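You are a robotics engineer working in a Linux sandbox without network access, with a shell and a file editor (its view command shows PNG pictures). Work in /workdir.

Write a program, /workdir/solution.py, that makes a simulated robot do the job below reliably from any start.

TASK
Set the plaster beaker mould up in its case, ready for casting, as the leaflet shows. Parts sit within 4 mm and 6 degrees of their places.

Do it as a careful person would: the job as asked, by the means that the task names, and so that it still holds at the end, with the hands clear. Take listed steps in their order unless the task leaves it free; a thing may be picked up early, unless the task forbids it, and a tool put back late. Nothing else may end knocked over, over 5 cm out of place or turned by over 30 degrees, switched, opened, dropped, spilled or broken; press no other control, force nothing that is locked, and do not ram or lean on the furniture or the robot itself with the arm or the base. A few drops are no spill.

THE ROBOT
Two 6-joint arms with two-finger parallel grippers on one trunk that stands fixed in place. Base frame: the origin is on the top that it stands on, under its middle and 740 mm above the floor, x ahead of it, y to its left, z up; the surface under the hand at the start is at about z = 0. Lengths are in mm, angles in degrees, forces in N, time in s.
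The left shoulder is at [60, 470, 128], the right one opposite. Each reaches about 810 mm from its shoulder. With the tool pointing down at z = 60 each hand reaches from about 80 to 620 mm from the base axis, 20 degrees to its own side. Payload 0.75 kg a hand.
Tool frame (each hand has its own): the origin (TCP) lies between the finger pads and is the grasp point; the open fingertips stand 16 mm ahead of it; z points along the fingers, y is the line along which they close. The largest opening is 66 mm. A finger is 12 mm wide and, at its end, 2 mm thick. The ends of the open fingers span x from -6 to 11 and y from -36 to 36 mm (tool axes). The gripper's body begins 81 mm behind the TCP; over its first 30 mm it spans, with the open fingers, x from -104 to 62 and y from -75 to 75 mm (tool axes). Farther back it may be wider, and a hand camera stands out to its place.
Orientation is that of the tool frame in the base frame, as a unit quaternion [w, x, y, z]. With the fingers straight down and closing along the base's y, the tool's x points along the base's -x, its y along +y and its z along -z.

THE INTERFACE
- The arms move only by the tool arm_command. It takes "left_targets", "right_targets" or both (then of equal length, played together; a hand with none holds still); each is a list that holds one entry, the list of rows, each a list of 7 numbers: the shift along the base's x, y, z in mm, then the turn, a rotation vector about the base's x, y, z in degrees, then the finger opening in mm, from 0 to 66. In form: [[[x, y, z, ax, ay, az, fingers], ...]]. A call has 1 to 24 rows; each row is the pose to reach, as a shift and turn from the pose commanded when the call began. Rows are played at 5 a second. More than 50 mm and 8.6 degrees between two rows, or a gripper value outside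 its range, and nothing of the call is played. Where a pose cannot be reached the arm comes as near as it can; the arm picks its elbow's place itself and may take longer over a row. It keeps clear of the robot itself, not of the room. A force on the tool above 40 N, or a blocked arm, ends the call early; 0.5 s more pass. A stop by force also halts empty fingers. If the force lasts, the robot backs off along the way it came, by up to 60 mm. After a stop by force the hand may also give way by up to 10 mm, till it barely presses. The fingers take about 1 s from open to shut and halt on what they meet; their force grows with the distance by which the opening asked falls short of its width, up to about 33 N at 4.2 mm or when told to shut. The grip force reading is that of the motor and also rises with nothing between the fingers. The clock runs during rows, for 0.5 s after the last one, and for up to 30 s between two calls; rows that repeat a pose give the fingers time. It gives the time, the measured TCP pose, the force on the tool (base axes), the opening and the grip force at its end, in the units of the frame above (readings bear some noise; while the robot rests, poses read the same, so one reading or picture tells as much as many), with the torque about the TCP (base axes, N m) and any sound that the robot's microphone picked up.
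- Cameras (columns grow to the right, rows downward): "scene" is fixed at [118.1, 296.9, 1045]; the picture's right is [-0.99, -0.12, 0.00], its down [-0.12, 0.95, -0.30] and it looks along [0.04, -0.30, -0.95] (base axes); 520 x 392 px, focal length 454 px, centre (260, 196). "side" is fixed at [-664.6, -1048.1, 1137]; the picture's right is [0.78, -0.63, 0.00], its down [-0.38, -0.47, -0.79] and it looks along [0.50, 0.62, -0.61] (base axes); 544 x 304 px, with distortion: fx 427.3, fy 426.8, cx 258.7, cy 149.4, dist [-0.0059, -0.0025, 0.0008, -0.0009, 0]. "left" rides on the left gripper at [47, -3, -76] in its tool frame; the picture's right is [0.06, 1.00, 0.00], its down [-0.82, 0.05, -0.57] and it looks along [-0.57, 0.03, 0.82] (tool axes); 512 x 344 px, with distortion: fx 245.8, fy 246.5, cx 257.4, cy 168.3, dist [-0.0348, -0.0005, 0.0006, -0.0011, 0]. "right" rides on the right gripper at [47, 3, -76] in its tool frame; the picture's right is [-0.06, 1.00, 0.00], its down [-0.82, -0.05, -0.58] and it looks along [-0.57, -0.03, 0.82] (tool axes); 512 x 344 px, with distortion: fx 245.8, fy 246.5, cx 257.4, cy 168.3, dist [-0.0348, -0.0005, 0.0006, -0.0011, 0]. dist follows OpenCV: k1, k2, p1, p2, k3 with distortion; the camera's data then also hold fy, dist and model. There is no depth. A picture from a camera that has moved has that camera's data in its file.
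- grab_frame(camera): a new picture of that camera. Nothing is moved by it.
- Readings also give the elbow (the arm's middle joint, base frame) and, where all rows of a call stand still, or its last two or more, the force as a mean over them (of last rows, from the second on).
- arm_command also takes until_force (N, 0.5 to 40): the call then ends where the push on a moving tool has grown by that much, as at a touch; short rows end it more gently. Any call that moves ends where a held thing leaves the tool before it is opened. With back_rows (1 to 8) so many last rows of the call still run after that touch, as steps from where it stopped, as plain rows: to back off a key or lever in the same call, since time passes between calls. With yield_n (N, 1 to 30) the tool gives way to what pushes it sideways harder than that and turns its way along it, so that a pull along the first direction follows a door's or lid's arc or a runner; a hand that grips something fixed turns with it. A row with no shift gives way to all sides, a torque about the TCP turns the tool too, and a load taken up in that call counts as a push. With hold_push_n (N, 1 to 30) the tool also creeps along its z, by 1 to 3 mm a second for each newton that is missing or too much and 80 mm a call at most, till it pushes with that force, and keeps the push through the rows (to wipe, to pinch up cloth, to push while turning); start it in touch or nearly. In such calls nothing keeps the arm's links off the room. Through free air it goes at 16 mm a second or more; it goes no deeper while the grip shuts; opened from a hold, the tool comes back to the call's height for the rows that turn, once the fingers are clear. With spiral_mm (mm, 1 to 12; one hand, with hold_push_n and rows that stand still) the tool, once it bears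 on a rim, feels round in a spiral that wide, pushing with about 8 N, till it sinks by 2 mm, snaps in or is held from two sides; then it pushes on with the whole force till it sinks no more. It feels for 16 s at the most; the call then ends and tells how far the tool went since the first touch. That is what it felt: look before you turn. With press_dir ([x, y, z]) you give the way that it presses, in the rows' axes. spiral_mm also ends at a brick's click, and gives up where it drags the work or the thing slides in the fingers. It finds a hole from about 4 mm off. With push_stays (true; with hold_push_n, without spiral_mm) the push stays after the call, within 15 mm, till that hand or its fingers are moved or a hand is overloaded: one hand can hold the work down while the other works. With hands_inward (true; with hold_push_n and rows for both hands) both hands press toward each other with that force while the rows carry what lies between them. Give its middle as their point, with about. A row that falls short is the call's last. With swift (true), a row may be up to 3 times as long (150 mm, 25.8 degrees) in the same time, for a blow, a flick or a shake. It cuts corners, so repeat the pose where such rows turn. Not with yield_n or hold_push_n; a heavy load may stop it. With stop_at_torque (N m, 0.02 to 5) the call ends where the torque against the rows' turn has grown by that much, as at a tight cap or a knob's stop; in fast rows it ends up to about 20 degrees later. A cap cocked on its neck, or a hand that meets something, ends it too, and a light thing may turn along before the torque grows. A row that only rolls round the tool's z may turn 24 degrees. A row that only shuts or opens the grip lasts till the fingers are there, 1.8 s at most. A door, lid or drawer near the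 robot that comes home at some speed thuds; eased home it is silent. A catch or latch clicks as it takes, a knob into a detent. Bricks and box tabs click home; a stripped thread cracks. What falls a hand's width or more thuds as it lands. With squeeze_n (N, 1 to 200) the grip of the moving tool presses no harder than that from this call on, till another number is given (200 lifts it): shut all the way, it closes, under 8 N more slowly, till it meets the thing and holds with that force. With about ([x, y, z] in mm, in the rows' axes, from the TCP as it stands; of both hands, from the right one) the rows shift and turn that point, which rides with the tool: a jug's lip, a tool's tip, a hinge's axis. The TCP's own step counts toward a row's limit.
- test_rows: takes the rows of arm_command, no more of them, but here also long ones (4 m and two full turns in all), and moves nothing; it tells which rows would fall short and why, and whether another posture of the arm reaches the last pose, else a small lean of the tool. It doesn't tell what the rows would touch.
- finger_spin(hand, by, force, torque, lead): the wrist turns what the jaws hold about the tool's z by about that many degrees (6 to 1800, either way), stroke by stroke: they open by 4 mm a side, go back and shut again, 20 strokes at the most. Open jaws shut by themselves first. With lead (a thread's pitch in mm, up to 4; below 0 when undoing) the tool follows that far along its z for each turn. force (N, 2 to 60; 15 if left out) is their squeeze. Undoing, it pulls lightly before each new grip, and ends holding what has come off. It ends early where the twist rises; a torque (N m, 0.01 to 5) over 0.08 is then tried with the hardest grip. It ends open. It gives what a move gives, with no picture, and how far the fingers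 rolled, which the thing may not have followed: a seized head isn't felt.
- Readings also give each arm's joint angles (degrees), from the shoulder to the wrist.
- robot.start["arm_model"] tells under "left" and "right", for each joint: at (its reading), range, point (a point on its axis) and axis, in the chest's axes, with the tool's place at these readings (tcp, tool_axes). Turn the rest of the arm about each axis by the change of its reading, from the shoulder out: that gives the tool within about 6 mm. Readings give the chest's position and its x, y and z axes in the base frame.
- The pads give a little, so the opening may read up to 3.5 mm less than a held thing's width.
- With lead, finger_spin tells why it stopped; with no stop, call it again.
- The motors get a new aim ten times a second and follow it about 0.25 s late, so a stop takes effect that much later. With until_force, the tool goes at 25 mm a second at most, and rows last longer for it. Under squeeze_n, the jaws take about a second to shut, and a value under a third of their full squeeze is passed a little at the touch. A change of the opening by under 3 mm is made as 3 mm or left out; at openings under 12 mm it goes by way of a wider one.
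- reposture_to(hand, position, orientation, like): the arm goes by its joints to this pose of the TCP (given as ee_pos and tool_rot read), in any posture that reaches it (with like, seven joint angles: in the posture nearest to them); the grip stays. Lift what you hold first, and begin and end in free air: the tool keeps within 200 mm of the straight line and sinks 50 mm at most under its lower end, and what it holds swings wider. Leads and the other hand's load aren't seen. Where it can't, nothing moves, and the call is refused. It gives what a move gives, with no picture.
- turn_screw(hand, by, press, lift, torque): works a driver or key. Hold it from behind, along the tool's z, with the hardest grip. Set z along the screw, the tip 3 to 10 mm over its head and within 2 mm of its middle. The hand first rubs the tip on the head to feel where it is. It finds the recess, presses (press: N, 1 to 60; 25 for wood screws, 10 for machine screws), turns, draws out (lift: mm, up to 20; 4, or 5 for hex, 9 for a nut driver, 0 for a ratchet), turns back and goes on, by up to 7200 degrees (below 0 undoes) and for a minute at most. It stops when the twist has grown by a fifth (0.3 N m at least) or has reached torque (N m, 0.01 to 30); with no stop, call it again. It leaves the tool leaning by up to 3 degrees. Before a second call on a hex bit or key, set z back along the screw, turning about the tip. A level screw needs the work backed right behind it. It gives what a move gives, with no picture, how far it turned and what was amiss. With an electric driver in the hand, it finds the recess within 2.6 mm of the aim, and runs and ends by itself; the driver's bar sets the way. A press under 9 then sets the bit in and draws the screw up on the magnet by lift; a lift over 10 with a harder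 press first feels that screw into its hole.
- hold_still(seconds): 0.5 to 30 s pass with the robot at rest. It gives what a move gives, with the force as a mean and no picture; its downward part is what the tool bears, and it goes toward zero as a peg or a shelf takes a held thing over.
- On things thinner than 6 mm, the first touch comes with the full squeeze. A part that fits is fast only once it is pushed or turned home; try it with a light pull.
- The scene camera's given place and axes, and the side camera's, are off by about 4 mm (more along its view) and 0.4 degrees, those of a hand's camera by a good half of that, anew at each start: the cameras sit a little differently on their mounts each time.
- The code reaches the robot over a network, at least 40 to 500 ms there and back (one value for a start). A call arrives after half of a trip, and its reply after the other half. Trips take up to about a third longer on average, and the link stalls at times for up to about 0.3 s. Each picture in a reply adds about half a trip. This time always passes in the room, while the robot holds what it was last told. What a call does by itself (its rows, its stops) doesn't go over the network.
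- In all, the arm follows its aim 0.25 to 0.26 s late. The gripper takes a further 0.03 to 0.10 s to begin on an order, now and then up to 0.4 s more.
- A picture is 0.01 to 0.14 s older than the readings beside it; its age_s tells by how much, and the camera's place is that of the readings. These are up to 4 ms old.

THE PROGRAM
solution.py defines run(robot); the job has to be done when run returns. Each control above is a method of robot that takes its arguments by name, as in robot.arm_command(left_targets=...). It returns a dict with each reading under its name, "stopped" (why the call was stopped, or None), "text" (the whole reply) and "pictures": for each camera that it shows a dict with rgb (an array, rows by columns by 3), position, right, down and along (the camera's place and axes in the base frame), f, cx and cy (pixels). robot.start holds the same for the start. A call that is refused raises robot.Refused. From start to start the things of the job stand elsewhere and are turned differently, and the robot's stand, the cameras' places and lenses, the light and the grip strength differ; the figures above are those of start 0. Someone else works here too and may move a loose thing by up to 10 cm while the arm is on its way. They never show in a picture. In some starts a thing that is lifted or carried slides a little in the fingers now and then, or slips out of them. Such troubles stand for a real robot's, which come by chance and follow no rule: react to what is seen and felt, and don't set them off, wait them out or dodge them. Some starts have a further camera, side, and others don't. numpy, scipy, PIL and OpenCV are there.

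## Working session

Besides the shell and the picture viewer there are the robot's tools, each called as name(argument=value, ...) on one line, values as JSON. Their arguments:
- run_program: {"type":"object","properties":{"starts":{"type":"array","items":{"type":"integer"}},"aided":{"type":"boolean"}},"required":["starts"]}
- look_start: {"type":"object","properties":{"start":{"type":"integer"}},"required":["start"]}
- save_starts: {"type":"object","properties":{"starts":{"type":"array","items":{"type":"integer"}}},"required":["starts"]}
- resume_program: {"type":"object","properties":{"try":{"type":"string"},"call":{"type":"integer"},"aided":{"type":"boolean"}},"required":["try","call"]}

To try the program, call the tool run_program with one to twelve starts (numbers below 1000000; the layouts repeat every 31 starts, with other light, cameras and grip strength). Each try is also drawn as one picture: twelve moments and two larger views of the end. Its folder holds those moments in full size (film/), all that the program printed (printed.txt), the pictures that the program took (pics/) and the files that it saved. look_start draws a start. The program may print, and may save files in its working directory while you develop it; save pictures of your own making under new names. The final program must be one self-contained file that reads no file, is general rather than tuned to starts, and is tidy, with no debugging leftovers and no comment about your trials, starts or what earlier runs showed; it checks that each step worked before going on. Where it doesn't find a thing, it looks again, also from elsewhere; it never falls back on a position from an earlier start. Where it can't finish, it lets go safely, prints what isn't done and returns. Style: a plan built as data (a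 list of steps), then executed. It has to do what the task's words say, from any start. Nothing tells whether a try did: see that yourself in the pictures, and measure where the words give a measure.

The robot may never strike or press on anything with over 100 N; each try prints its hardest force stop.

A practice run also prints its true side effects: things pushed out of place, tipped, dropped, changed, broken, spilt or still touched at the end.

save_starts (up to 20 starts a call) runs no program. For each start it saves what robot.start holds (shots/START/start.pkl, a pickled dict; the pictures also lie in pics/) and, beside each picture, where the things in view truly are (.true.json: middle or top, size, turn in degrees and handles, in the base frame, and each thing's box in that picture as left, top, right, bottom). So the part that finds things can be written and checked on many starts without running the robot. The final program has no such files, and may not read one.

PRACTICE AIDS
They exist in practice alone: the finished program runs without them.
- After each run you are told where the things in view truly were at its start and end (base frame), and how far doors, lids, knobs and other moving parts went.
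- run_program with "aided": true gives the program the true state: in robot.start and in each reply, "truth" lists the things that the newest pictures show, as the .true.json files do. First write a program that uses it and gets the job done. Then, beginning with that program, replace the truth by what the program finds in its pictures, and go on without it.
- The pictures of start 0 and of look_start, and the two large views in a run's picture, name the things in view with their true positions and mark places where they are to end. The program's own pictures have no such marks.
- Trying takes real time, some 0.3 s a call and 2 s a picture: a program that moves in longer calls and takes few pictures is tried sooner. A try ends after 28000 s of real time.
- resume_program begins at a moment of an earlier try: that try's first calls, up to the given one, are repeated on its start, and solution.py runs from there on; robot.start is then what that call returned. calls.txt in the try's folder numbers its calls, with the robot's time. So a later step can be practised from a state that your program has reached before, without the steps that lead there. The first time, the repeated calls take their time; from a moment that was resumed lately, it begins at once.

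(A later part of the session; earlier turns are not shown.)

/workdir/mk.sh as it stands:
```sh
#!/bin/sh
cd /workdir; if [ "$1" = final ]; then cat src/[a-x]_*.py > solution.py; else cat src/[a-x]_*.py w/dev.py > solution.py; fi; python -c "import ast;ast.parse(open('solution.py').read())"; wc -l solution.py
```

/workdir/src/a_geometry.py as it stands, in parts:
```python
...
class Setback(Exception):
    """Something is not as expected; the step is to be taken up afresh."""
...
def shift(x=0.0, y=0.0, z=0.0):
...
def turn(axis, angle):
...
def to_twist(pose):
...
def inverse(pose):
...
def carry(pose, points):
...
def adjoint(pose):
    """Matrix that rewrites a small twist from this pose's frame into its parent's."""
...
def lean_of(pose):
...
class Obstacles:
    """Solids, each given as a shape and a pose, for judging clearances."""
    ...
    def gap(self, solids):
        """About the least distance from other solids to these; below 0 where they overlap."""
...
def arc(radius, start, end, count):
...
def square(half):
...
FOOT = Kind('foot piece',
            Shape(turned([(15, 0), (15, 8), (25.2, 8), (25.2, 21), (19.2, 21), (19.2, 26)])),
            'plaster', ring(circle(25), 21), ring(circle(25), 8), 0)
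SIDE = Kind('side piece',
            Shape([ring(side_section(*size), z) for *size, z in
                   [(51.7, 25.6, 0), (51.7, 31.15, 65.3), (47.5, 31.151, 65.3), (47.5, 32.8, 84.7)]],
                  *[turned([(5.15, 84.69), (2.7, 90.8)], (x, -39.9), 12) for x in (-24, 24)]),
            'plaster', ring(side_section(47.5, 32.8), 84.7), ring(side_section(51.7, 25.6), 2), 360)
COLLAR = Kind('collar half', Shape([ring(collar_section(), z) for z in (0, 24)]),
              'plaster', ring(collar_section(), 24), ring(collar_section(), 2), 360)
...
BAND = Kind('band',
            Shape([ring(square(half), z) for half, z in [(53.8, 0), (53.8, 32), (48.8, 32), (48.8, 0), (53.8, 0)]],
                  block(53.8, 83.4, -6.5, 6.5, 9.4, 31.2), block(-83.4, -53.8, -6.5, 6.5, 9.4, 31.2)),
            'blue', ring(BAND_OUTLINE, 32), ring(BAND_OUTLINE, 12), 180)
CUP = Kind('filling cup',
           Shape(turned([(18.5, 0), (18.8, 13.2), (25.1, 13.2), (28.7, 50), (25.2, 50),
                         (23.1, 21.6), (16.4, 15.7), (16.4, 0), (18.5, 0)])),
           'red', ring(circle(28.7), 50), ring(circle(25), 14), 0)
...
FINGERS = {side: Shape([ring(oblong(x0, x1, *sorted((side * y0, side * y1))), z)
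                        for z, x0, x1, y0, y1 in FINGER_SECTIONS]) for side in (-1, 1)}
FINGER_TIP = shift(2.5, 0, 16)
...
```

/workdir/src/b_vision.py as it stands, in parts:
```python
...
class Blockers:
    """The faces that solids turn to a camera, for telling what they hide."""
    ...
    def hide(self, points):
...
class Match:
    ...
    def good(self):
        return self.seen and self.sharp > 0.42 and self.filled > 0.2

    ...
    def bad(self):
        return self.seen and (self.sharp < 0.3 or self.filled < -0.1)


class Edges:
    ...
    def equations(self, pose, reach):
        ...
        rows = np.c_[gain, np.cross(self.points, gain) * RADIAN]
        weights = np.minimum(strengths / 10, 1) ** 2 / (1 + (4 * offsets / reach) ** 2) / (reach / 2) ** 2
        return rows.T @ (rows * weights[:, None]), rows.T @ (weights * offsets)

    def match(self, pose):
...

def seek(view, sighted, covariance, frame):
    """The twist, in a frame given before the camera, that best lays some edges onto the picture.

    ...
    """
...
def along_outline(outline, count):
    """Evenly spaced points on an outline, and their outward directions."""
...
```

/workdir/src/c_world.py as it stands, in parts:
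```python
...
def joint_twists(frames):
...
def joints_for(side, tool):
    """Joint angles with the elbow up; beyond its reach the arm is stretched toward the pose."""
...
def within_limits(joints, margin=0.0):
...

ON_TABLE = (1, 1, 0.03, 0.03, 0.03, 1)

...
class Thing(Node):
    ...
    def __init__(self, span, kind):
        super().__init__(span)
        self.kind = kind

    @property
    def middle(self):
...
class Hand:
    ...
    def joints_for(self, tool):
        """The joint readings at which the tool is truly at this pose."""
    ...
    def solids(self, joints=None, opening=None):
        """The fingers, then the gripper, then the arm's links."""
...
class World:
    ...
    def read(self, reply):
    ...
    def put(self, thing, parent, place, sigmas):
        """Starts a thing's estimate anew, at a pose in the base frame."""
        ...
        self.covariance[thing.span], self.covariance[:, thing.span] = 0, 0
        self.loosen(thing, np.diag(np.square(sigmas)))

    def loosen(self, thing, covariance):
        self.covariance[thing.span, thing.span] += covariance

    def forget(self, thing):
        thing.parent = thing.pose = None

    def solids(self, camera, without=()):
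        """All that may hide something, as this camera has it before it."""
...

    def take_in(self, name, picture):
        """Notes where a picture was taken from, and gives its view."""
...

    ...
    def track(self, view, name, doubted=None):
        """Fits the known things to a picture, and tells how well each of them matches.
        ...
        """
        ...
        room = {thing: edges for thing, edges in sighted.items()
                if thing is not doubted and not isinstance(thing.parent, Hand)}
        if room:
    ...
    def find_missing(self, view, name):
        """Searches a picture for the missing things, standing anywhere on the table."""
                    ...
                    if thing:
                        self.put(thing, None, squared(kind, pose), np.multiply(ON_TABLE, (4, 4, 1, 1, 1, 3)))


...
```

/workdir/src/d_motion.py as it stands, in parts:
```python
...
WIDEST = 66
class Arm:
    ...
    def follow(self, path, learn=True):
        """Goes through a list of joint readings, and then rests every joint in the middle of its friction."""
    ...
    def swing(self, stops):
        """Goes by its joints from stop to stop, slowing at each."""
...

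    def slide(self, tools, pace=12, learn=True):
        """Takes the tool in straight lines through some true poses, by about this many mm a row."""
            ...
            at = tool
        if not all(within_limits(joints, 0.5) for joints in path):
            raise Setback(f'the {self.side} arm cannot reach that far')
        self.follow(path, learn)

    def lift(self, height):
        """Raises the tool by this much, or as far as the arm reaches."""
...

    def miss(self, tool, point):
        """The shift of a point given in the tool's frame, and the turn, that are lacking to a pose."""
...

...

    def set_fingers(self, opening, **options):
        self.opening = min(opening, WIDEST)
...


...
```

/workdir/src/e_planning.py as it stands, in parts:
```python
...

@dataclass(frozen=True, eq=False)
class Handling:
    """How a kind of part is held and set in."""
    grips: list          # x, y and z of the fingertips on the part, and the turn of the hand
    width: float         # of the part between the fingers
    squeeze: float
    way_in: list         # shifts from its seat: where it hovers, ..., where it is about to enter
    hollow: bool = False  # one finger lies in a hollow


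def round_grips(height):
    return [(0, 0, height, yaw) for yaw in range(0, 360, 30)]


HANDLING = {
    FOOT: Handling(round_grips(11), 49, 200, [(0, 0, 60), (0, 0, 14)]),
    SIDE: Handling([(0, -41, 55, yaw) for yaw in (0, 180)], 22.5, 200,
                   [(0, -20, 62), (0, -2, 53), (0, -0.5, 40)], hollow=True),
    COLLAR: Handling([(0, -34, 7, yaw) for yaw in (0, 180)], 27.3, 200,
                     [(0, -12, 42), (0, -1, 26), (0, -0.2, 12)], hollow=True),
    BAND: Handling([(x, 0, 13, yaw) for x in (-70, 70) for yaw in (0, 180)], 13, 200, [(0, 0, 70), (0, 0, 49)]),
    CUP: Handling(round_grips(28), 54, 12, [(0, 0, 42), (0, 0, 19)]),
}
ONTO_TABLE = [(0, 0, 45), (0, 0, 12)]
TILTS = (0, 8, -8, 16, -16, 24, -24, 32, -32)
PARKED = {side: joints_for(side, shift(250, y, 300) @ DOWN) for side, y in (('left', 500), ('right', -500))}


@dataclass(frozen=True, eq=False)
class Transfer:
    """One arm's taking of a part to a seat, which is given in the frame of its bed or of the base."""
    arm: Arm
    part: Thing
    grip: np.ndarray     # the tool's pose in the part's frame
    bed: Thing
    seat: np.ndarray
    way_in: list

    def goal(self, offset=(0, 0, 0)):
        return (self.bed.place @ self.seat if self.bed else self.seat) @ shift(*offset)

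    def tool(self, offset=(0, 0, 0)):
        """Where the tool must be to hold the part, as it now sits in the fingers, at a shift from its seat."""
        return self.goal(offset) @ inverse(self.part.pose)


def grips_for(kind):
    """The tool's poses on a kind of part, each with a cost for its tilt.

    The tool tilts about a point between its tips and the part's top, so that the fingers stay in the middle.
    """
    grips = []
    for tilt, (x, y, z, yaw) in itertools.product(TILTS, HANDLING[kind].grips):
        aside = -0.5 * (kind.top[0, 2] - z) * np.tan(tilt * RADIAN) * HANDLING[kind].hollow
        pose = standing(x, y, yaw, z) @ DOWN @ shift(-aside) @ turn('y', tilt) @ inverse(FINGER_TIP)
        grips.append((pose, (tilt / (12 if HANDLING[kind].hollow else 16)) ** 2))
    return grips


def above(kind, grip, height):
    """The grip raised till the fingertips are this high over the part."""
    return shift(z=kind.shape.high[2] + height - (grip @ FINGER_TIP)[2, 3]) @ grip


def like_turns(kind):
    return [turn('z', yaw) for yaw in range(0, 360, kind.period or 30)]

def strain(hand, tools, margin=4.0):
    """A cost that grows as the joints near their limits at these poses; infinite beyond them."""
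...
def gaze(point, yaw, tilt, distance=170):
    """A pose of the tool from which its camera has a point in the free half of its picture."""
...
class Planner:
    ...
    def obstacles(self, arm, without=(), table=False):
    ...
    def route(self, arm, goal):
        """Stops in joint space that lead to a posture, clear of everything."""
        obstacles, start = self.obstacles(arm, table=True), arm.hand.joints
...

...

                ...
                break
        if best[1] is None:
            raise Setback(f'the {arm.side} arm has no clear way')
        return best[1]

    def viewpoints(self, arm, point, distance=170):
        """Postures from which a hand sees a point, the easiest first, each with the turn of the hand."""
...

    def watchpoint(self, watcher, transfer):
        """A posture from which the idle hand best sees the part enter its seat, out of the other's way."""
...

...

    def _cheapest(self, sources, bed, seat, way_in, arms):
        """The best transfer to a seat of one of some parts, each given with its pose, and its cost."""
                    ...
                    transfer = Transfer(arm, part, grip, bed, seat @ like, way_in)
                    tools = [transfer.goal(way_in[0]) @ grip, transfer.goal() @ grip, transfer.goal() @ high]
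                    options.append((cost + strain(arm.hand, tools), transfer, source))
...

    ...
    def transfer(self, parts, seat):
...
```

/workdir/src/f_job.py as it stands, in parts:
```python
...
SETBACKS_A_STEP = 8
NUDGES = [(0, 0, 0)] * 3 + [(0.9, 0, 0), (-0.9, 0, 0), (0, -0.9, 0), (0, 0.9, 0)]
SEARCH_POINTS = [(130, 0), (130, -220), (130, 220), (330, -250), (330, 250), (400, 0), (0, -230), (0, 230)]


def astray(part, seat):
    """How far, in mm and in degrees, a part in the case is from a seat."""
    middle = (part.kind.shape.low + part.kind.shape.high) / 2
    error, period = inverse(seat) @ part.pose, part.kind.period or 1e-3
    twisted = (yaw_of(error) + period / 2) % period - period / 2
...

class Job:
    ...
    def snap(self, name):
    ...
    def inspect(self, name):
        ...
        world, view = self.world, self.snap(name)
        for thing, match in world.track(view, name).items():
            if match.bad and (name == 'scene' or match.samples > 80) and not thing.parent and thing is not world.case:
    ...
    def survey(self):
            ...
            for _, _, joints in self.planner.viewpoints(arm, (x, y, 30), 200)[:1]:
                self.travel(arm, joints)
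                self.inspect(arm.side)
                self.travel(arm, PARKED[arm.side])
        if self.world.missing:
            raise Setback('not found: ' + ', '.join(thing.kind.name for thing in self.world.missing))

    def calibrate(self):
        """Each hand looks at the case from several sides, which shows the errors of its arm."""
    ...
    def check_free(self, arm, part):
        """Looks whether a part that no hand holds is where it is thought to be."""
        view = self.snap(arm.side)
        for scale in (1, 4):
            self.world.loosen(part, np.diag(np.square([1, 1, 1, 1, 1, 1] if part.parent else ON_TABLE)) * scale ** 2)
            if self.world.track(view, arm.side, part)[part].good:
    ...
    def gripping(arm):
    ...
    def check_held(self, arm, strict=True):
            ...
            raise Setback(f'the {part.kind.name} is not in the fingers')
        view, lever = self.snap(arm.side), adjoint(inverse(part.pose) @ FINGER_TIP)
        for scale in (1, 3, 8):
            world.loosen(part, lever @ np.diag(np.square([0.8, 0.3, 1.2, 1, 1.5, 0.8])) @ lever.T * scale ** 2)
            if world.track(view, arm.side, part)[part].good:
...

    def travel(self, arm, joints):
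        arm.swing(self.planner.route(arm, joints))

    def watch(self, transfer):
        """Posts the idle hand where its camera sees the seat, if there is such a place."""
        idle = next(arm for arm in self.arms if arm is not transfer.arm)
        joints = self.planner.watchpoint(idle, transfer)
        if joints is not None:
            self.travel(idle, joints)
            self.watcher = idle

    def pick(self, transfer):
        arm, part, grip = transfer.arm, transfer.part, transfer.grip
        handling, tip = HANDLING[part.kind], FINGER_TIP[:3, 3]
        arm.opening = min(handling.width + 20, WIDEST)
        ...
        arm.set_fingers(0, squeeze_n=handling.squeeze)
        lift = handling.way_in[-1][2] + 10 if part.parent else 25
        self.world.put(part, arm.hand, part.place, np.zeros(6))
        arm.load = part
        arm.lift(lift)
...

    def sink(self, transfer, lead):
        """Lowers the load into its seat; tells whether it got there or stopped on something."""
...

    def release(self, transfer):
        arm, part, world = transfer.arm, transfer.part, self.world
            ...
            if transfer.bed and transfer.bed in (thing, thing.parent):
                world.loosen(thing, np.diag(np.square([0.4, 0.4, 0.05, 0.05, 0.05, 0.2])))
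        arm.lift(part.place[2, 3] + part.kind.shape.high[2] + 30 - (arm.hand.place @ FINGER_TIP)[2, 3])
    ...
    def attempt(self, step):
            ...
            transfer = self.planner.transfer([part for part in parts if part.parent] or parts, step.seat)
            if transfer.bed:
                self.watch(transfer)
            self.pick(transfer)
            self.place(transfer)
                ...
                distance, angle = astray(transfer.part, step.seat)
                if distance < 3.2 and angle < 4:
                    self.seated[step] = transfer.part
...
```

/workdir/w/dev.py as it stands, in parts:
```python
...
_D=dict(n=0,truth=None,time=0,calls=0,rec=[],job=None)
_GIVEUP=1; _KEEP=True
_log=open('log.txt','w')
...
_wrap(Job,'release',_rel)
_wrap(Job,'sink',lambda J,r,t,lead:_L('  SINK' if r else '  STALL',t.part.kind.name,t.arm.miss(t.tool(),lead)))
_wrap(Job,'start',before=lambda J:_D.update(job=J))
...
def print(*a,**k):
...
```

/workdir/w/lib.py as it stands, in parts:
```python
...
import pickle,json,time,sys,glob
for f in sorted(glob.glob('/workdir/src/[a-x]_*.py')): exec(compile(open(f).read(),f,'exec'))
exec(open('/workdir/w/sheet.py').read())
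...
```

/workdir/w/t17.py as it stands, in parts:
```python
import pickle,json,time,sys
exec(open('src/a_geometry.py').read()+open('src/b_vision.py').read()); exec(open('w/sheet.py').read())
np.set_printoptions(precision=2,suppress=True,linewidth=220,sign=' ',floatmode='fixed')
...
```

View /workdir/w/a.png

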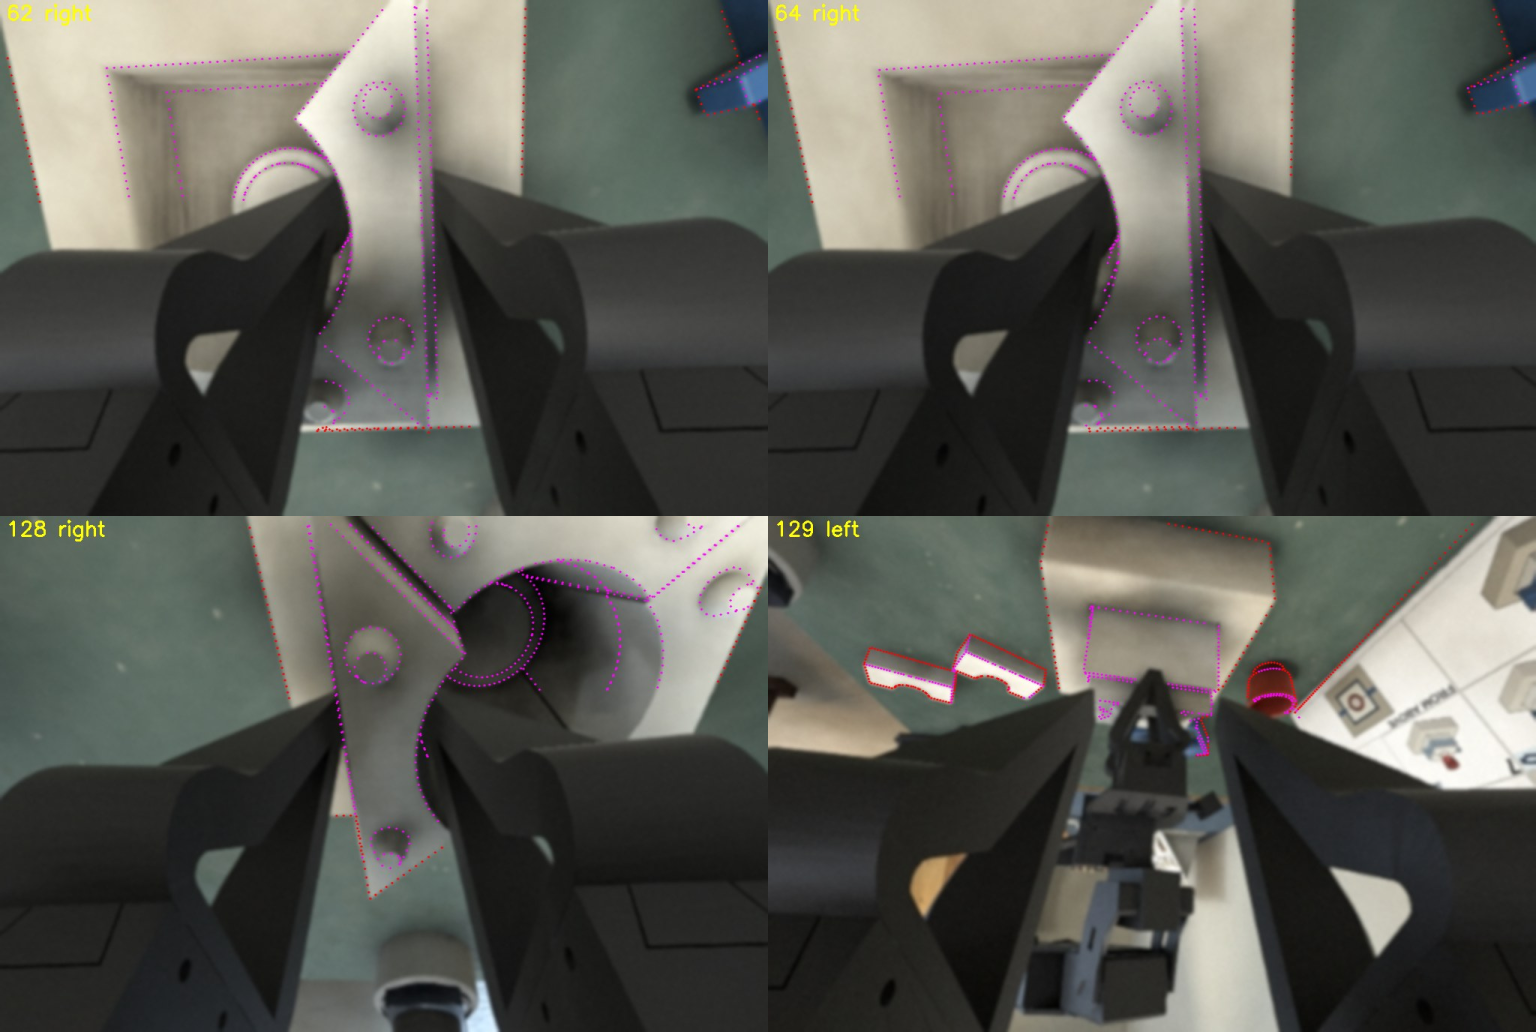

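```bash
cd /workdir && cp -r src w/src_013 && python - <<'E'
import re
def sub(f,a,b,n=1):
    s=open(f).read(); assert s.count(a)>=1,(f,a); assert n!=1 or s.count(a)==1,(f,a,s.count(a)); open(f,'w').write(s.replace(a,b))
B,C,D,P,J=['src/'+x for x in('b_vision.py','c_world.py','d_motion.py','e_planning.py','f_job.py')]
sub(B,"return self.seen and self.sharp > 0.42 and self.filled > 0.2","return self.seen and self.sharp > (0.42 if self.filled > 0.2 else 0.55)")
sub(B,"return self.seen and (self.sharp < 0.3 or self.filled < -0.1)","return self.seen and self.sharp < (0.3 if self.filled > -0.1 else 0.5)")
sub(B,"""        weights = np.minimum(strengths / 10, 1) ** 2 / (1 + (4 * offsets / reach) ** 2) / (reach / 2) ** 2
""","""        weights = np.minimum(strengths / 10, 1) ** 2 / (1 + (4 * offsets / reach) ** 2) / (reach / 2) ** 2
        weights *= ~contested(pixels, normals, offsets)
""")
sub(B,'''def seek(view,''','''def contested(pixels, normals, offsets):
    """Which samples have found an edge that lies nearer to another, parallel line of their shape."""
    apart = (pixels + offsets[:, None] * normals)[:, None] - pixels
    across = abs(apart[..., 0] * normals[:, 0] + apart[..., 1] * normals[:, 1])
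    along = abs(apart[..., 0] * normals[:, 1] - apart[..., 1] * normals[:, 0])
    return ((across < abs(offsets)[:, None] - 0.7) & (along < 3) & (abs(normals @ normals.T) > 0.95)).any(1)


def seek(view,''')
s=open(D).read(); i=s.index('    def miss(self'); j=s.index('    def set_fingers')
s=s[:i]+'''    def miss(self, tool, point, joints=None):
        """The shift of a point given in the tool's frame, and the turn, that are lacking to a pose."""
        at = self.hand.place if joints is None else self.hand.frames(joints)[-1]
        return np.r_[carry(tool, point) - carry(at, point), to_twist(tool @ inverse(at))[3:]]

    def _trimmed(self, joints, tool, point):
        """The posture with a point of the tool brought over its place, by the joints that have little friction."""
        fine, frames = np.eye(6)[:, [0, 3, 4, 5]], self.hand.frames(joints)
        weights = np.diag(1 / np.array([0.15, 0.15, 5, 0.7, 0.7, 0.2]))
        gain = adjoint(shift(*-carry(frames[-1], point))) @ joint_twists(frames) @ fine
        return joints + fine @ np.linalg.lstsq(weights @ gain, weights @ self.miss(tool, point, joints), rcond=None)[0]

    def trim(self, tool, point, near):
        """Brings a point of the tool this near to the upright through its place at a pose."""
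        for _ in range(3):
            miss = self.miss(tool, point)
            if np.hypot(*miss[:2]) < near and abs(miss[5]) < near:
                break
            self.follow([self._trimmed(self.hand.joints, tool, point)], learn=False)

    def steer(self, tools, point):
        """Leads a point of the tool through poses, one a row, that differ mainly in their height."""
        levels = [self.hand.joints_for(shift(z=self.miss(tool, point)[2]) @ self.hand.place) for tool in tools]
        self.follow([self._trimmed(joints, tool, point) for joints, tool in zip(levels, tools)], learn=False)

'''+s[j:]
s=s.replace('''        if not all(within_limits(joints, 0.5) for joints in path):
            raise Setback(f'the {self.side} arm cannot reach that far')
        self.follow(path, learn)''','''        self.follow(self._checked(path), learn)''')
s=s.replace('''        self.follow([self._trimmed(joints, tool, point) for joints, tool in zip(levels, tools)], learn=False)''','''        path = [self._trimmed(joints, tool, point) for joints, tool in zip(levels, tools)]
        self.follow(self._checked(path), learn=False)''')
s=s.replace('''    def slide(self''','''    def _checked(self, path):
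        if not all(within_limits(joints, 0.5) for joints in path):
            raise Setback(f'the {self.side} arm cannot reach that far')
        return path

    def slide(self''')
open(D,'w').write(s)

s=open(P).read(); i=s.index('@dataclass(frozen=True, eq=False)\nclass Handling'); j=s.index('TILTS =')
s=s[:i]+'''@dataclass(frozen=True, eq=False)
class WayIn:
    """A part's way to a seat, in shifts from that seat."""
    approach: list       # from where it hovers to where it is about to enter
    stages: list         # each a list of stops (x, y, z, sway on the way there); it is looked at after each stage


@dataclass(frozen=True, eq=False)
class Handling:
    """How a kind of part is held and set in."""
    grips: list          # x, y and z of the fingertips on the part, and the turn of the hand
    width: float         # of the part between the fingers
    squeeze: float
    way_in: WayIn
    hollow: bool = False  # one finger lies in a hollow
    leeway: float = 3.2  # how far from its seat it may be left


def round_grips(height):
    return [(0, 0, height, yaw) for yaw in range(0, 360, 30)]


HOME = (0, 0, -2, 0)
HANDLING = {
    FOOT: Handling(round_grips(11), 49, 200, WayIn([(0, 0, 60), (0, 0, 14)], [[(0, 0, 5, 0.8), HOME]]), leeway=1.8),
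    # A side piece keeps inward to pass the case's rim, and then outward to pass the foot piece.
    SIDE: Handling([(0, -41, 55, yaw) for yaw in (0, 180)], 22.5, 200,
                   WayIn([(0, -20, 62), (0, -2, 53), (0, 0, 42)],
                         [[(0, 2.5, 39, 0), (0, 2.5, 27, 1.8), (0, 1, 25, 0)],
                          [(0, -2.5, 19, 0), (0, -2.5, 9, 0.8), (0, 0, 4, 0), HOME]]), hollow=True),
    COLLAR: Handling([(0, -34, 7, yaw) for yaw in (0, 180)], 27.3, 200,
                     WayIn([(0, -12, 42), (0, -1, 26), (0, -0.2, 12)], [[(0, 0, 2, 0.6), HOME]]), hollow=True),
    BAND: Handling([(x, 0, 13, yaw) for x in (-70, 70) for yaw in (0, 180)], 13, 200,
                   WayIn([(0, 0, 70), (0, 0, 50)],
                         [[(0, 0, 37, 1.4), (0, 0, 33, 0)], [(0, 0, 24, 0), (0, 0, 13, 1.2), HOME]])),
    CUP: Handling(round_grips(28), 54, 12, WayIn([(0, 0, 42), (0, 0, 19)], [[(0, 0, 8, 1.2), HOME]])),
}
ONTO_TABLE = WayIn([(0, 0, 45), (0, 0, 12)], [[HOME]])
'''+s[j:]
s=s.replace("    seat: np.ndarray\n    way_in: list","    seat: np.ndarray\n    way_in: WayIn")
s=s.replace('''        return self.goal(offset) @ inverse(self.part.pose)
''','''        return self.goal(offset) @ inverse(self.part.pose)

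    @property
    def lead(self):
        """The middle of the held part's bottom, in the tool's frame."""
        return carry(self.part.pose, self.part.kind.base.mean(0) * (1, 1, 0))

    @property
    def offsets(self):
        """The shifts from the seat of some points round the part's bottom."""
        return carry(inverse(self.goal()) @ self.part.place, self.part.kind.base) - self.part.kind.base


def swaying(start, stops, vigour):
    """Shifts, a row apart, that lead through stops. Toward a stop with a sway they go slowly, and circle."""
    shifts = []
    for *stop, sway in np.multiply(stops, (vigour, vigour, 1, vigour)):
        count = 2 + int(abs(stop[2] - start[2]) / (0.7 if sway else 3))
        radii = sway * np.minimum(np.minimum(np.arange(count) + 1, np.arange(count)[::-1]) / 2, 1)
        shifts += list(np.linspace(start, stop, count + 1)[1:] + ring(arc(radii[:, None], 60, 60 * count, count), 0))
        start = stop
    return shifts
''')
i=s.index('    def watchpoint'); j=s.index('    def _cheapest')
s=s[:i]+'''    def watchpoints(self, watcher, transfer):
        """Postures from which the idle hand sees the part enter its seat, out of the other's way; the best first."""
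        arm, part, approach = transfer.arm, transfer.part, transfer.way_in.approach
        tools = [transfer.tool(offset) for offset in [(0, 0, 0), (0, 0, 100), approach[0], approach[-1]]]
        busy = [arm.hand.solids(arm.hand.joints_for(tool)) for tool in tools]
        others = [(thing.kind.shape, thing.place) for thing in self.world.known if thing is not part]
        worker, room = Obstacles(sum(busy, [])), self.obstacles(watcher, table=True)
        probes = carry(transfer.goal(approach[-1]), along_outline(part.kind.base, 30)[0])
        found = []
        for (tilt, distance), yaw in itertools.product(WATCHING, range(0, 360, 15)):
            tool = gaze(probes.mean(0) + (0, 0, 12), yaw, tilt, distance)
            cost = strain(watcher.hand, [tool])
            if cost < 2:
                joints = watcher.hand.joints_for(tool)
                body = self.body(watcher, joints)
                if room.gap(body) > 30 and worker.gap(body) > 45:
                    eye = inverse(tool @ self.world.cameras[watcher.side].pose)
                    blockers = Blockers([(shape, eye @ pose) for shape, pose in others + busy[-1]])
                    found.append((blockers.hide(carry(eye, probes)).mean() + 0.1 * cost + distance / 250, joints))
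        return [joints for _, joints in sorted(found, key=lambda option: option[0])]

    def _crowding(self, transfer, source):
        """A cost for how near the hand comes to other things where it takes the part and leaves it."""
        arm, part, grip = transfer.arm, transfer.part, transfer.grip
        mould = [thing for thing in self.world.known if self.world.case in (thing, thing.parent)]
        opening = min(HANDLING[part.kind].width + 20, WIDEST)
        gaps = []
        for bed, tool in ((part.parent, source @ grip), (part.parent, source @ above(part.kind, grip, 30)),
                          (transfer.bed, transfer.goal() @ grip)):
            body = self.body(arm, arm.hand.joints_for(tool), opening)
            gaps.append(self.obstacles(arm, [part] + mould * bool(bed)).gap(body))
        neighbours = [(SIDE.shape, thing.place) for thing in mould if thing.kind is SIDE and thing is not part]
        if transfer.bed and part.kind is SIDE and neighbours and Obstacles(neighbours).gap(body) < 1.5:
            return np.inf
        return np.inf if min(gaps) < 2.5 else 12 * max(1 - min(gaps) / 22, 0) ** 2

'''+s[j:]
s=s.replace("transfer.goal(way_in[0]) @ grip, transfer.goal() @ grip, transfer.goal() @ high]","transfer.goal(way_in.approach[0]) @ grip, transfer.goal() @ grip, transfer.goal() @ high]")
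s=s.replace("PARKED = {","WATCHING = [(-40, 170), (-28, 180), (-55, 190), (-35, 230), (-52, 250), (-20, 260), (-45, 320)]   # tilt, distance\nPARKED = {")
open(P,'w').write(s)

sub(J,"NUDGES = [(0, 0, 0)] * 3 + [(0.9, 0, 0), (-0.9, 0, 0), (0, -0.9, 0), (0, 0.9, 0)]","VIGOURS = (1, 1.5, 2, 1, 2.5)")
sub(J,"np.square([0.8, 0.3, 1.2, 1, 1.5, 0.8])","np.square([0.8, 0.15, 1.2, 0.35, 1.5, 0.6])")
s=open(J).read(); i=s.index('    def watch(self'); j=s.index('    def pick')
s=s[:i]+'''    def watch(self, transfer):
        """Posts the idle hand where its camera sees the seat, if it can get to such a place."""
        idle = next(arm for arm in self.arms if arm is not transfer.arm)
        for joints in self.planner.watchpoints(idle, transfer)[:6]:
            stops = self.planner.route(idle, joints)
            if stops:
                idle.swing(stops)
                self.watcher = idle
                return

'''+s[j:]
s=s.replace('''        arm.swing(self.planner.route(arm, joints))
''','''        stops = self.planner.route(arm, joints)
        if not stops:
            raise Setback(f'the {arm.side} arm has no clear way')
        arm.swing(stops)
''')
s=s.replace('''        lift = handling.way_in[-1][2] + 10 if part.parent else 25
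        self.world.put(part, arm.hand, part.place, np.zeros(6))
''','''        lift = handling.way_in.approach[-1][2] + 10 if part.parent else 25
        self.world.put(part, arm.hand, part.place, (0.4, 0.4, 0.1, 1.3, 0.5, 0.5))
''')
i=s.index('    def sink(self'); j=s.index('    def release')
s=s[:i]+'''    def lower(self, transfer, stops, vigour):
        """Takes the load down through some stops; gives the height over its seat at which it is seen then."""
        shifts = swaying(transfer.offsets.mean(0), stops, vigour)
        transfer.arm.steer([transfer.tool(offset) for offset in shifts], transfer.lead)
        self.check_held(transfer.arm, strict=bool(transfer.bed))
        return transfer.offsets[:, 2].max()

    def sink(self, transfer, vigour):
        """Lowers the load into its seat; tells whether it got there or stopped on something."""
        for stops in transfer.way_in.stages:
            height = self.lower(transfer, stops, vigour)
            if height > max(stops[-1][2], 0) + 6:
                return False
        if height > 2.2:
            height = self.lower(transfer, [(0, 0, -5, 0.6)], vigour)
        return height < 3.5

    def place(self, transfer):
        arm, part, approach = transfer.arm, transfer.part, transfer.way_in.approach
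        self.travel(arm, arm.hand.joints_for(transfer.tool(approach[0])))
        if transfer.bed and self.gripping(arm):
            self.watch(transfer)
        self.check_held(arm, strict=bool(transfer.bed))
        for vigour in VIGOURS:
            arm.slide([transfer.tool(offset) for offset in approach[1:]])
            self.check_held(arm, strict=bool(transfer.bed))
            miss = arm.miss(transfer.tool(approach[-1]), transfer.lead)
            if np.hypot(*miss[:2]) < 4 and miss[2] < 5 and np.linalg.norm(miss[3:]) < 2:
                arm.trim(transfer.tool(approach[-1]), transfer.lead, 0.8 if transfer.bed else 3)
                if self.sink(transfer, vigour) or not transfer.bed:
                    return self.release(transfer)
            arm.lift(approach[-2][2] + 4 - transfer.offsets[:, 2].min())
        raise Setback(f'the {part.kind.name} does not go into its place')

'''+s[j:]
open(J,'w').write(s)
sub(P,'''        if best[1] is None:
            raise Setback(f'the {arm.side} arm has no clear way')
''','')
sub(P,'"""Stops in joint space that lead to a posture, clear of everything."""','"""Stops in joint space that lead to a posture, clear of everything; None if there are none."""')
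V='w/dev.py'
sub(V,"lambda J,r,t,lead:_L('  SINK' if r else '  STALL',t.part.kind.name,t.arm.miss(t.tool(),lead)))","lambda J,r,t,v:_L('  SINK' if r else '  STALL',t.part.kind.name,v,t.offsets.mean(0)))\n_wrap(Job,'lower',lambda J,r,t,st,v:_L('  lower to',st[-1],'at',t.offsets.mean(0),'max %.1f'%r,'rot',to_twist(inverse(t.goal())@t.part.place)[3:],'F',np.array(_D['last'][t.arm.side+'_force'])))")
E
grep -n "def gaze" -A3 src/e_planning.py; cat > w/t23.py <<'E'
exec(open('/workdir/w/lib.py').read())
for g,c in grips_for(SIDE):
    for op in (22.5,42.5):
        body=[(sh,g@shift(y=s*op/2)) for s,sh in FINGERS.items()]
        print('%.0f'%(180-lean_of(g)),op,[round(float(Obstacles([(SIDE.shape,turn('z',a))]).gap(body)),1) for a in (90,180,270)],end=' | ')
    print()
E
python w/t23.py; cat w/t20.py
```

```text
119:def gaze(point, yaw, tilt, distance=170):
120-    """A pose of the tool from which its camera has a point in the free half of its picture."""
121-    return shift(*point) @ turn('z', yaw) @ DOWN @ turn('y', tilt) @ shift(40, 0, -distance)
122-
0 22.5 [6.7, 29.9, 9.0] | 0 42.5 [6.7, 23.4, 9.0] | 
0 22.5 [9.0, 29.9, 6.7] | 0 42.5 [9.0, 23.4, 6.7] | 
8 22.5 [3.0, 29.3, 12.0] | 8 42.5 [3.0, 20.7, 12.0] | 
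8 22.5 [12.0, 29.3, 3.0] | 8 42.5 [12.0, 20.7, 3.0] | 
8 22.5 [9.4, 29.0, 6.2] | 8 42.5 [9.4, 20.6, 6.2] | 
8 22.5 [6.2, 29.0, 9.4] | 8 42.5 [6.2, 20.6, 9.4] | 
16 22.5 [-0.0, 27.4, 11.3] | 16 42.5 [-0.0, 19.4, 10.1] | 
16 22.5 [11.3, 27.4, -0.0] | 16 42.5 [10.1, 19.4, -0.0] | 
16 22.5 [11.1, 27.3, 3.9] | 16 42.5 [11.0, 19.5, 3.9] | 
16 22.5 [3.9, 27.3, 11.1] | 16 42.5 [3.9, 19.5, 11.0] | 
24 22.5 [-1.6, 27.1, 10.3] | 24 42.5 [-1.6, 19.3, 7.7] | 
24 22.5 [9.8, 27.1, -1.6] | 24 42.5 [7.7, 19.3, -1.6] | 
24 22.5 [10.0, 27.2, 2.1] | 24 42.5 [8.6, 19.2, 2.1] | 
24 22.5 [2.1, 27.2, 10.0] | 24 42.5 [2.1, 19.2, 8.6] | 
32 22.5 [-7.0, 25.3, 9.0] | 32 42.5 [-7.0, 17.4, 5.2] | 
32 22.5 [8.0, 25.3, -7.0] | 32 42.5 [5.2, 17.4, -7.0] | 
32 22.5 [8.6, 26.1, -3.4] | 32 42.5 [6.0, 16.9, -3.4] | 
32 22.5 [-3.4, 26.1, 8.8] | 32 42.5 [-3.4, 16.9, 6.0] | 
exec(open('w/lib.py').read())
for s in map(int,sys.argv[1:]):
    st=pickle.load(open(f'shots/{s}/start.pkl','rb')); truth=truths(s)
    W=World(st); 
    for t in truth:
        th=next(x for x in W.missing if x.kind is K[t['name']]); W.put(th,None,squared(th.kind,tp(t)),ON_TABLE)
    if W.case.pose is None: continue
    arms=[Arm(None,W,sd) for sd in SHOULDERS]; P=Planner(W,arms)
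    for a in arms: a.hand.joints=PARKED[a.side]
    out=[]
    for step in PLAN:
        for k in range(4):
            parts=[t for t in W.known if t.kind is step.kind and t.parent is None]
            if not parts: out.append('-'); break
            t0=time.time()
            try: tr=P.transfer(parts,step.seat)
            except Setback as e: out.append('FAIL'); W.put(parts[0],W.case,W.case.place@step.seat,ON_TABLE); break
            t1=time.time(); a=tr.arm; p=tr.part; note=''
            try:
                a.hand.opening=min(66,HANDLING[p.kind].width+20)
                P.route(a,a.hand.joints_for(p.place@above(p.kind,tr.grip,30))); a.hand.joints=a.hand.joints_for(p.place@tr.grip); W.put(p,a.hand,p.place,ON_TABLE); a.load=p
                a.hand.opening=HANDLING[p.kind].width; a.hand.joints=a.hand.joints_for(shift(z=25)@a.hand.place); P.route(a,a.hand.joints_for(tr.goal(tr.way_in[0])@tr.grip))
                a.load=None; W.put(p,tr.bed,tr.goal(),ON_TABLE); a.hand.joints=a.hand.joints_for(p.place@above(p.kind,tr.grip,30)); P.route(a,PARKED[a.side])
            except Setback as e: note='NOWAY'; a.load=None; W.put(p,tr.bed,tr.goal(),ON_TABLE)
            a.hand.joints=PARKED[a.side]
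            out.append('%s%.0f%s(%.0f,%.0f)%s'%(a.side[0],180-lean_of(tr.grip),'' if tr.bed else '>',t1-t0,time.time()-t1,note))
            if tr.bed: break
    print(s,' '.join(out),flush=True)
```

```bash
cd /workdir && cat > w/ed.py <<'E'
def sub(f,a,b,n=1):
    s=open(f).read(); assert s.count(a)>=1,(f,a); assert n!=1 or s.count(a)==1,(f,a,s.count(a)); open(f,'w').write(s.replace(a,b))
def between(f,a,b,new):
    s=open(f).read(); i=s.index(a); j=s.index(b,i) if b else len(s); open(f,'w').write(s[:i]+new+s[j:])
A,B,C,D,P,J=['/workdir/src/'+x for x in('a_geometry.py','b_vision.py','c_world.py','d_motion.py','e_planning.py','f_job.py')]; V='/workdir/w/dev.py'
E
python - <<'E'
exec(open('w/ed.py').read())
sub(P,"Obstacles(neighbours).gap(body) < 1.5","Obstacles(neighbours).gap(body) < -1")
sub(C,"self.loosen(thing, np.diag(np.square(sigmas)))","self.loosen(thing, sigmas)")
sub(C,'''    def loosen(self, thing, covariance):
        self.covariance[thing.span, thing.span] += covariance
''','''    def loosen(self, thing, sigmas, frame=np.eye(4)):
        """Allows that a thing has moved by about so much, along and round the axes of a frame on it."""
        self.covariance[thing.span, thing.span] += adjoint(frame) @ np.diag(np.square(sigmas)) @ adjoint(frame).T
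''')
sub(C,'''        thing.parent = thing.pose = None
''','''        thing.last_seen, thing.parent, thing.pose = tuple(thing.middle[:2]), None, None
''')
sub(C,"        self.kind = kind\n","        self.kind, self.last_seen = kind, None\n")
sub(C,"if thing is not doubted and not isinstance(thing.parent, Hand)}","if not (doubted and doubted in (thing, thing.parent)) and not isinstance(thing.parent, Hand)}")
sub(J,"self.world.loosen(part, np.diag(np.square([1, 1, 1, 1, 1, 1] if part.parent else ON_TABLE)) * scale ** 2)","self.world.loosen(part, scale * (np.ones(6) if part.parent else ON_TABLE))")
sub(C,"ON_TABLE = (1, 1, 0.03, 0.03, 0.03, 1)","ON_TABLE = np.array([1, 1, 0.03, 0.03, 0.03, 1])")
sub(C,"np.multiply(ON_TABLE, (4, 4, 1, 1, 1, 3))","ON_TABLE * (4, 4, 1, 1, 1, 3)")
sub(J,"        view, lever = self.snap(arm.side), adjoint(inverse(part.pose) @ FINGER_TIP)\n","        view = self.snap(arm.side)\n")
sub(J,"world.loosen(part, lever @ np.diag(np.square([0.8, 0.15, 1.2, 0.35, 1.5, 0.6])) @ lever.T * scale ** 2)","world.loosen(part, scale * IN_FINGERS, inverse(part.pose) @ FINGER_TIP)")
sub(C,"ON_TABLE = np.array([1, 1, 0.03, 0.03, 0.03, 1])","# How freely a thing moves, along and round each axis.\nON_TABLE = np.array([1, 1, 0.03, 0.03, 0.03, 1])\nIN_FINGERS = np.array([0.8, 0.15, 1.2, 0.35, 1.5, 0.6])")
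sub(J,"world.loosen(thing, np.diag(np.square([0.4, 0.4, 0.05, 0.05, 0.05, 0.2])))","world.loosen(thing, (0.6, 0.6, 0.05, 0.05, 0.05, 0.3))")
sub(J,"        self.world.put(part, arm.hand, part.place, (0.4, 0.4, 0.1, 1.3, 0.5, 0.5))\n","        self.world.put(part, arm.hand, part.place, np.zeros(6))\n        self.world.loosen(part, (0.4, 0.4, 0.1, 1.3, 0.5, 1), shift(*part.kind.base.mean(0)))\n")
sub(J,'''            if transfer.bed:
                self.watch(transfer)
            self.pick''','''            self.pick''')
sub(J,"if distance < 3.2 and angle < 4:","if distance < HANDLING[step.kind].leeway and angle < 4:")
between(J,"        for thing, match in world.track(view, name).items():","    def calibrate",'''        matches = world.track(view, name)
        if name == 'scene' and matches[world.case].bad:
            world.loosen(world.case, ON_TABLE * (30, 30, 1, 1, 1, 8))
            matches = world.track(view, name, world.case)
        for thing, match in matches.items():
            if match.bad and (name == 'scene' or match.samples > 80) and not thing.parent and thing is not world.case:
                world.forget(thing)
        if world.missing:
            world.find_missing(view, name)
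            world.track(view, name)

    def survey(self):
        """Finds everything: from above, and what is hidden there with the hands' cameras."""
        world = self.world
        self.inspect('scene')
        lost_at = [thing.last_seen for thing in world.missing if thing.last_seen]
        for x, y in lost_at + sorted(SEARCH_POINTS, key=world.share_in_sight) if world.missing else ():
            arm = self.arms[0 if y > 0 else 1]
            if self.reach(arm, [joints for _, _, joints in self.planner.viewpoints(arm, (x, y, 30), 200)]):
                self.inspect(arm.side)
                self.travel(arm, PARKED[arm.side])
            if not world.missing:
                break
        if world.missing:
            raise Setback('not found: ' + ', '.join(thing.kind.name for thing in world.missing))

''')
between(J,"    def travel(self","    def pick",'''    def reach(self, arm, postures):
        """Takes an arm to the first of some postures to which it has a clear way; tells whether there is one."""
        for joints in postures[:6]:
            stops = self.planner.route(arm, joints)
            if stops:
                arm.swing(stops)
                return True
        return False

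    def travel(self, arm, joints):
        if not self.reach(arm, [joints]):
            raise Setback(f'the {arm.side} arm has no clear way')

    def watch(self, transfer):
        """Posts the idle hand where its camera sees the seat, if it can get to such a place."""
        idle = next(arm for arm in self.arms if arm is not transfer.arm)
        if self.reach(idle, self.planner.watchpoints(idle, transfer)):
            self.watcher = idle

''')
sub(J,'''                self.travel(arm, joints)
                self.inspect(arm.side)
            self.travel(arm, PARKED[arm.side])
        self.calibrated''','''                if self.reach(arm, [joints]):
                    self.inspect(arm.side)
            self.travel(arm, PARKED[arm.side])
        self.calibrated''')
between(J,"SEARCH_POINTS =","\n\n\ndef astray","SEARCH_POINTS = [(10, -240), (10, 240), (130, 0), (400, 0)] + list(itertools.product((200, 430), (-400, -200, 200, 400)))")
sub(C,'''    def take_in(self''','''    def share_in_sight(self, point):
        """How much of the table round a point the camera above sees."""
        camera = self.cameras['scene']
        cells = np.mgrid[-100:101:20, -100:101:20].reshape(2, -1).T + point
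        return 1 - Blockers(self.solids(camera)).hide(carry(inverse(camera.place), ring(cells, 10))).mean()

    def take_in(self''')
E
sed -i 's/^_GIVEUP=1; _KEEP=True/_GIVEUP=1; _KEEP=False/' w/dev.py; ./mk.sh; df -h /workdir | tail -1
```

```text
1735 solution.py
/dev/vda        252G  2.1G   80G   3% /
```

run_program(starts=[12,18,16], aided=true)

```text
start 12: the program ran to its end; ended at 1180 s after 455 calls; force stops 0; side effects: none; picture: runs/014_start12/film.png
truly, at the start (base frame, mm): foot piece middle [195.0, 183.0, 13.0], turned -30.0 degrees; side piece middle [370.0, 185.0, 46.0], turned -176.0 degrees; side piece middle [375.0, 87.0, 46.0], turned 90.0 degrees; side piece middle [500.0, 8.0, 46.0], turned 85.0 degrees; side piece middle [524.0, 200.0, 46.0], turned -125.0 degrees; collar half middle [151.0, -178.0, 12.0], turned 140.0 degrees; collar half middle [26.0, -208.0, 12.0], turned 154.0 degrees; mould band middle [381.0, -334.0, 16.0], turned -70.0 degrees; filling cup middle [488.0, -162.0, 25.0], turned 155.0 degrees; mould case middle [333.0, -66.0, 31.0], turned -96.0 degrees; leaflet middle [673.0, -59.0, 133.0], turned -96.0 degrees
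truly, at the end (base frame, mm): foot piece middle [333.0, -66.0, 33.0], turned 82.0 degrees; side piece middle [369.0, -70.0, 74.0], turned 84.0 degrees; side piece middle [329.0, -101.0, 74.0], turned -6.0 degrees; side piece middle [338.0, -31.0, 74.0], turned 174.0 degrees; side piece middle [298.0, -62.0, 74.0], turned -97.0 degrees; collar half middle [358.0, -68.0, 125.0], turned 84.0 degrees; collar half middle [311.0, -63.0, 125.0], turned -97.0 degrees; mould band middle [334.0, -65.0, 110.0], turned -96.0 degrees; filling cup middle [334.0, -65.0, 148.0], turned 92.0 degrees

start 18: the program ran to its end; ended at 889 s after 370 calls; force stops 0; side effects: none; picture: runs/014_start18/film.png
truly, at the start (base frame, mm): foot piece middle [377.0, 206.0, 13.0], turned -134.0 degrees; side piece middle [308.0, 316.0, 46.0], turned -102.0 degrees; side piece middle [438.0, 332.0, 46.0], turned -16.0 degrees; side piece middle [337.0, 118.0, 46.0], turned -173.0 degrees; side piece middle [100.0, 140.0, 46.0], turned 104.0 degrees; collar half middle [386.0, -246.0, 12.0], turned -65.0 degrees; collar half middle [205.0, -336.0, 12.0], turned -25.0 degrees; mould band middle [538.0, -267.0, 16.0], turned 12.0 degrees; filling cup middle [482.0, 100.0, 25.0], turned 74.0 degrees; mould case middle [342.0, -16.0, 31.0], turned -85.0 degrees; leaflet middle [647.0, 53.0, 133.0], turned -86.0 degrees
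truly, at the end (base frame, mm): foot piece middle [342.0, -16.0, 33.0], turned -159.0 degrees; side piece middle [378.0, -14.0, 74.0], turned 95.0 degrees; side piece middle [306.0, -20.0, 74.0], turned -85.0 degrees; side piece middle [339.0, 19.0, 74.0], turned -175.0 degrees; side piece middle [345.0, -52.0, 74.0], turned 5.0 degrees; collar half middle [319.0, -20.0, 125.0], turned -84.0 degrees; collar half middle [366.0, -15.0, 125.0], turned 96.0 degrees; mould band middle [342.0, -16.0, 110.0], turned 95.0 degrees; filling cup middle [343.0, -17.0, 148.0], turned 135.0 degrees

start 16: the program ran to its end; ended at 921 s after 387 calls; force stops 0; side effects: none; picture: runs/014_start16/film.png
truly, at the start (base frame, mm): foot piece middle [392.0, 193.0, 13.0], turned 135.0 degrees; side piece middle [141.0, 80.0, 46.0], turned -18.0 degrees; side piece middle [249.0, 336.0, 46.0], turned -104.0 degrees; side piece middle [402.0, -225.0, 46.0], turned -86.0 degrees; side piece middle [291.0, 243.0, 46.0], turned 80.0 degrees; collar half middle [125.0, -212.0, 12.0], turned -19.0 degrees; collar half middle [99.0, -308.0, 12.0], turned 25.0 degrees; mould band middle [265.0, -378.0, 16.0], turned 70.0 degrees; filling cup middle [424.0, 66.0, 25.0], turned 26.0 degrees; mould case middle [257.0, -86.0, 31.0], turned -98.0 degrees; leaflet middle [577.0, -141.0, 133.0], turned -99.0 degrees
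truly, at the end (base frame, mm): foot piece middle [257.0, -86.0, 33.0], turned -145.0 degrees; side piece middle [251.0, -121.0, 74.0], turned -8.0 degrees; side piece middle [262.0, -52.0, 74.0], turned 171.0 degrees; side piece middle [221.0, -81.0, 74.0], turned -98.0 degrees; side piece middle [292.0, -92.0, 74.0], turned 81.0 degrees; collar half middle [280.0, -90.0, 125.0], turned 81.0 degrees; collar half middle [233.0, -83.0, 125.0], turned -98.0 degrees; mould band middle [257.0, -86.0, 110.0], turned 81.0 degrees; filling cup middle [257.0, -86.0, 148.0], turned -36.0 degrees
```

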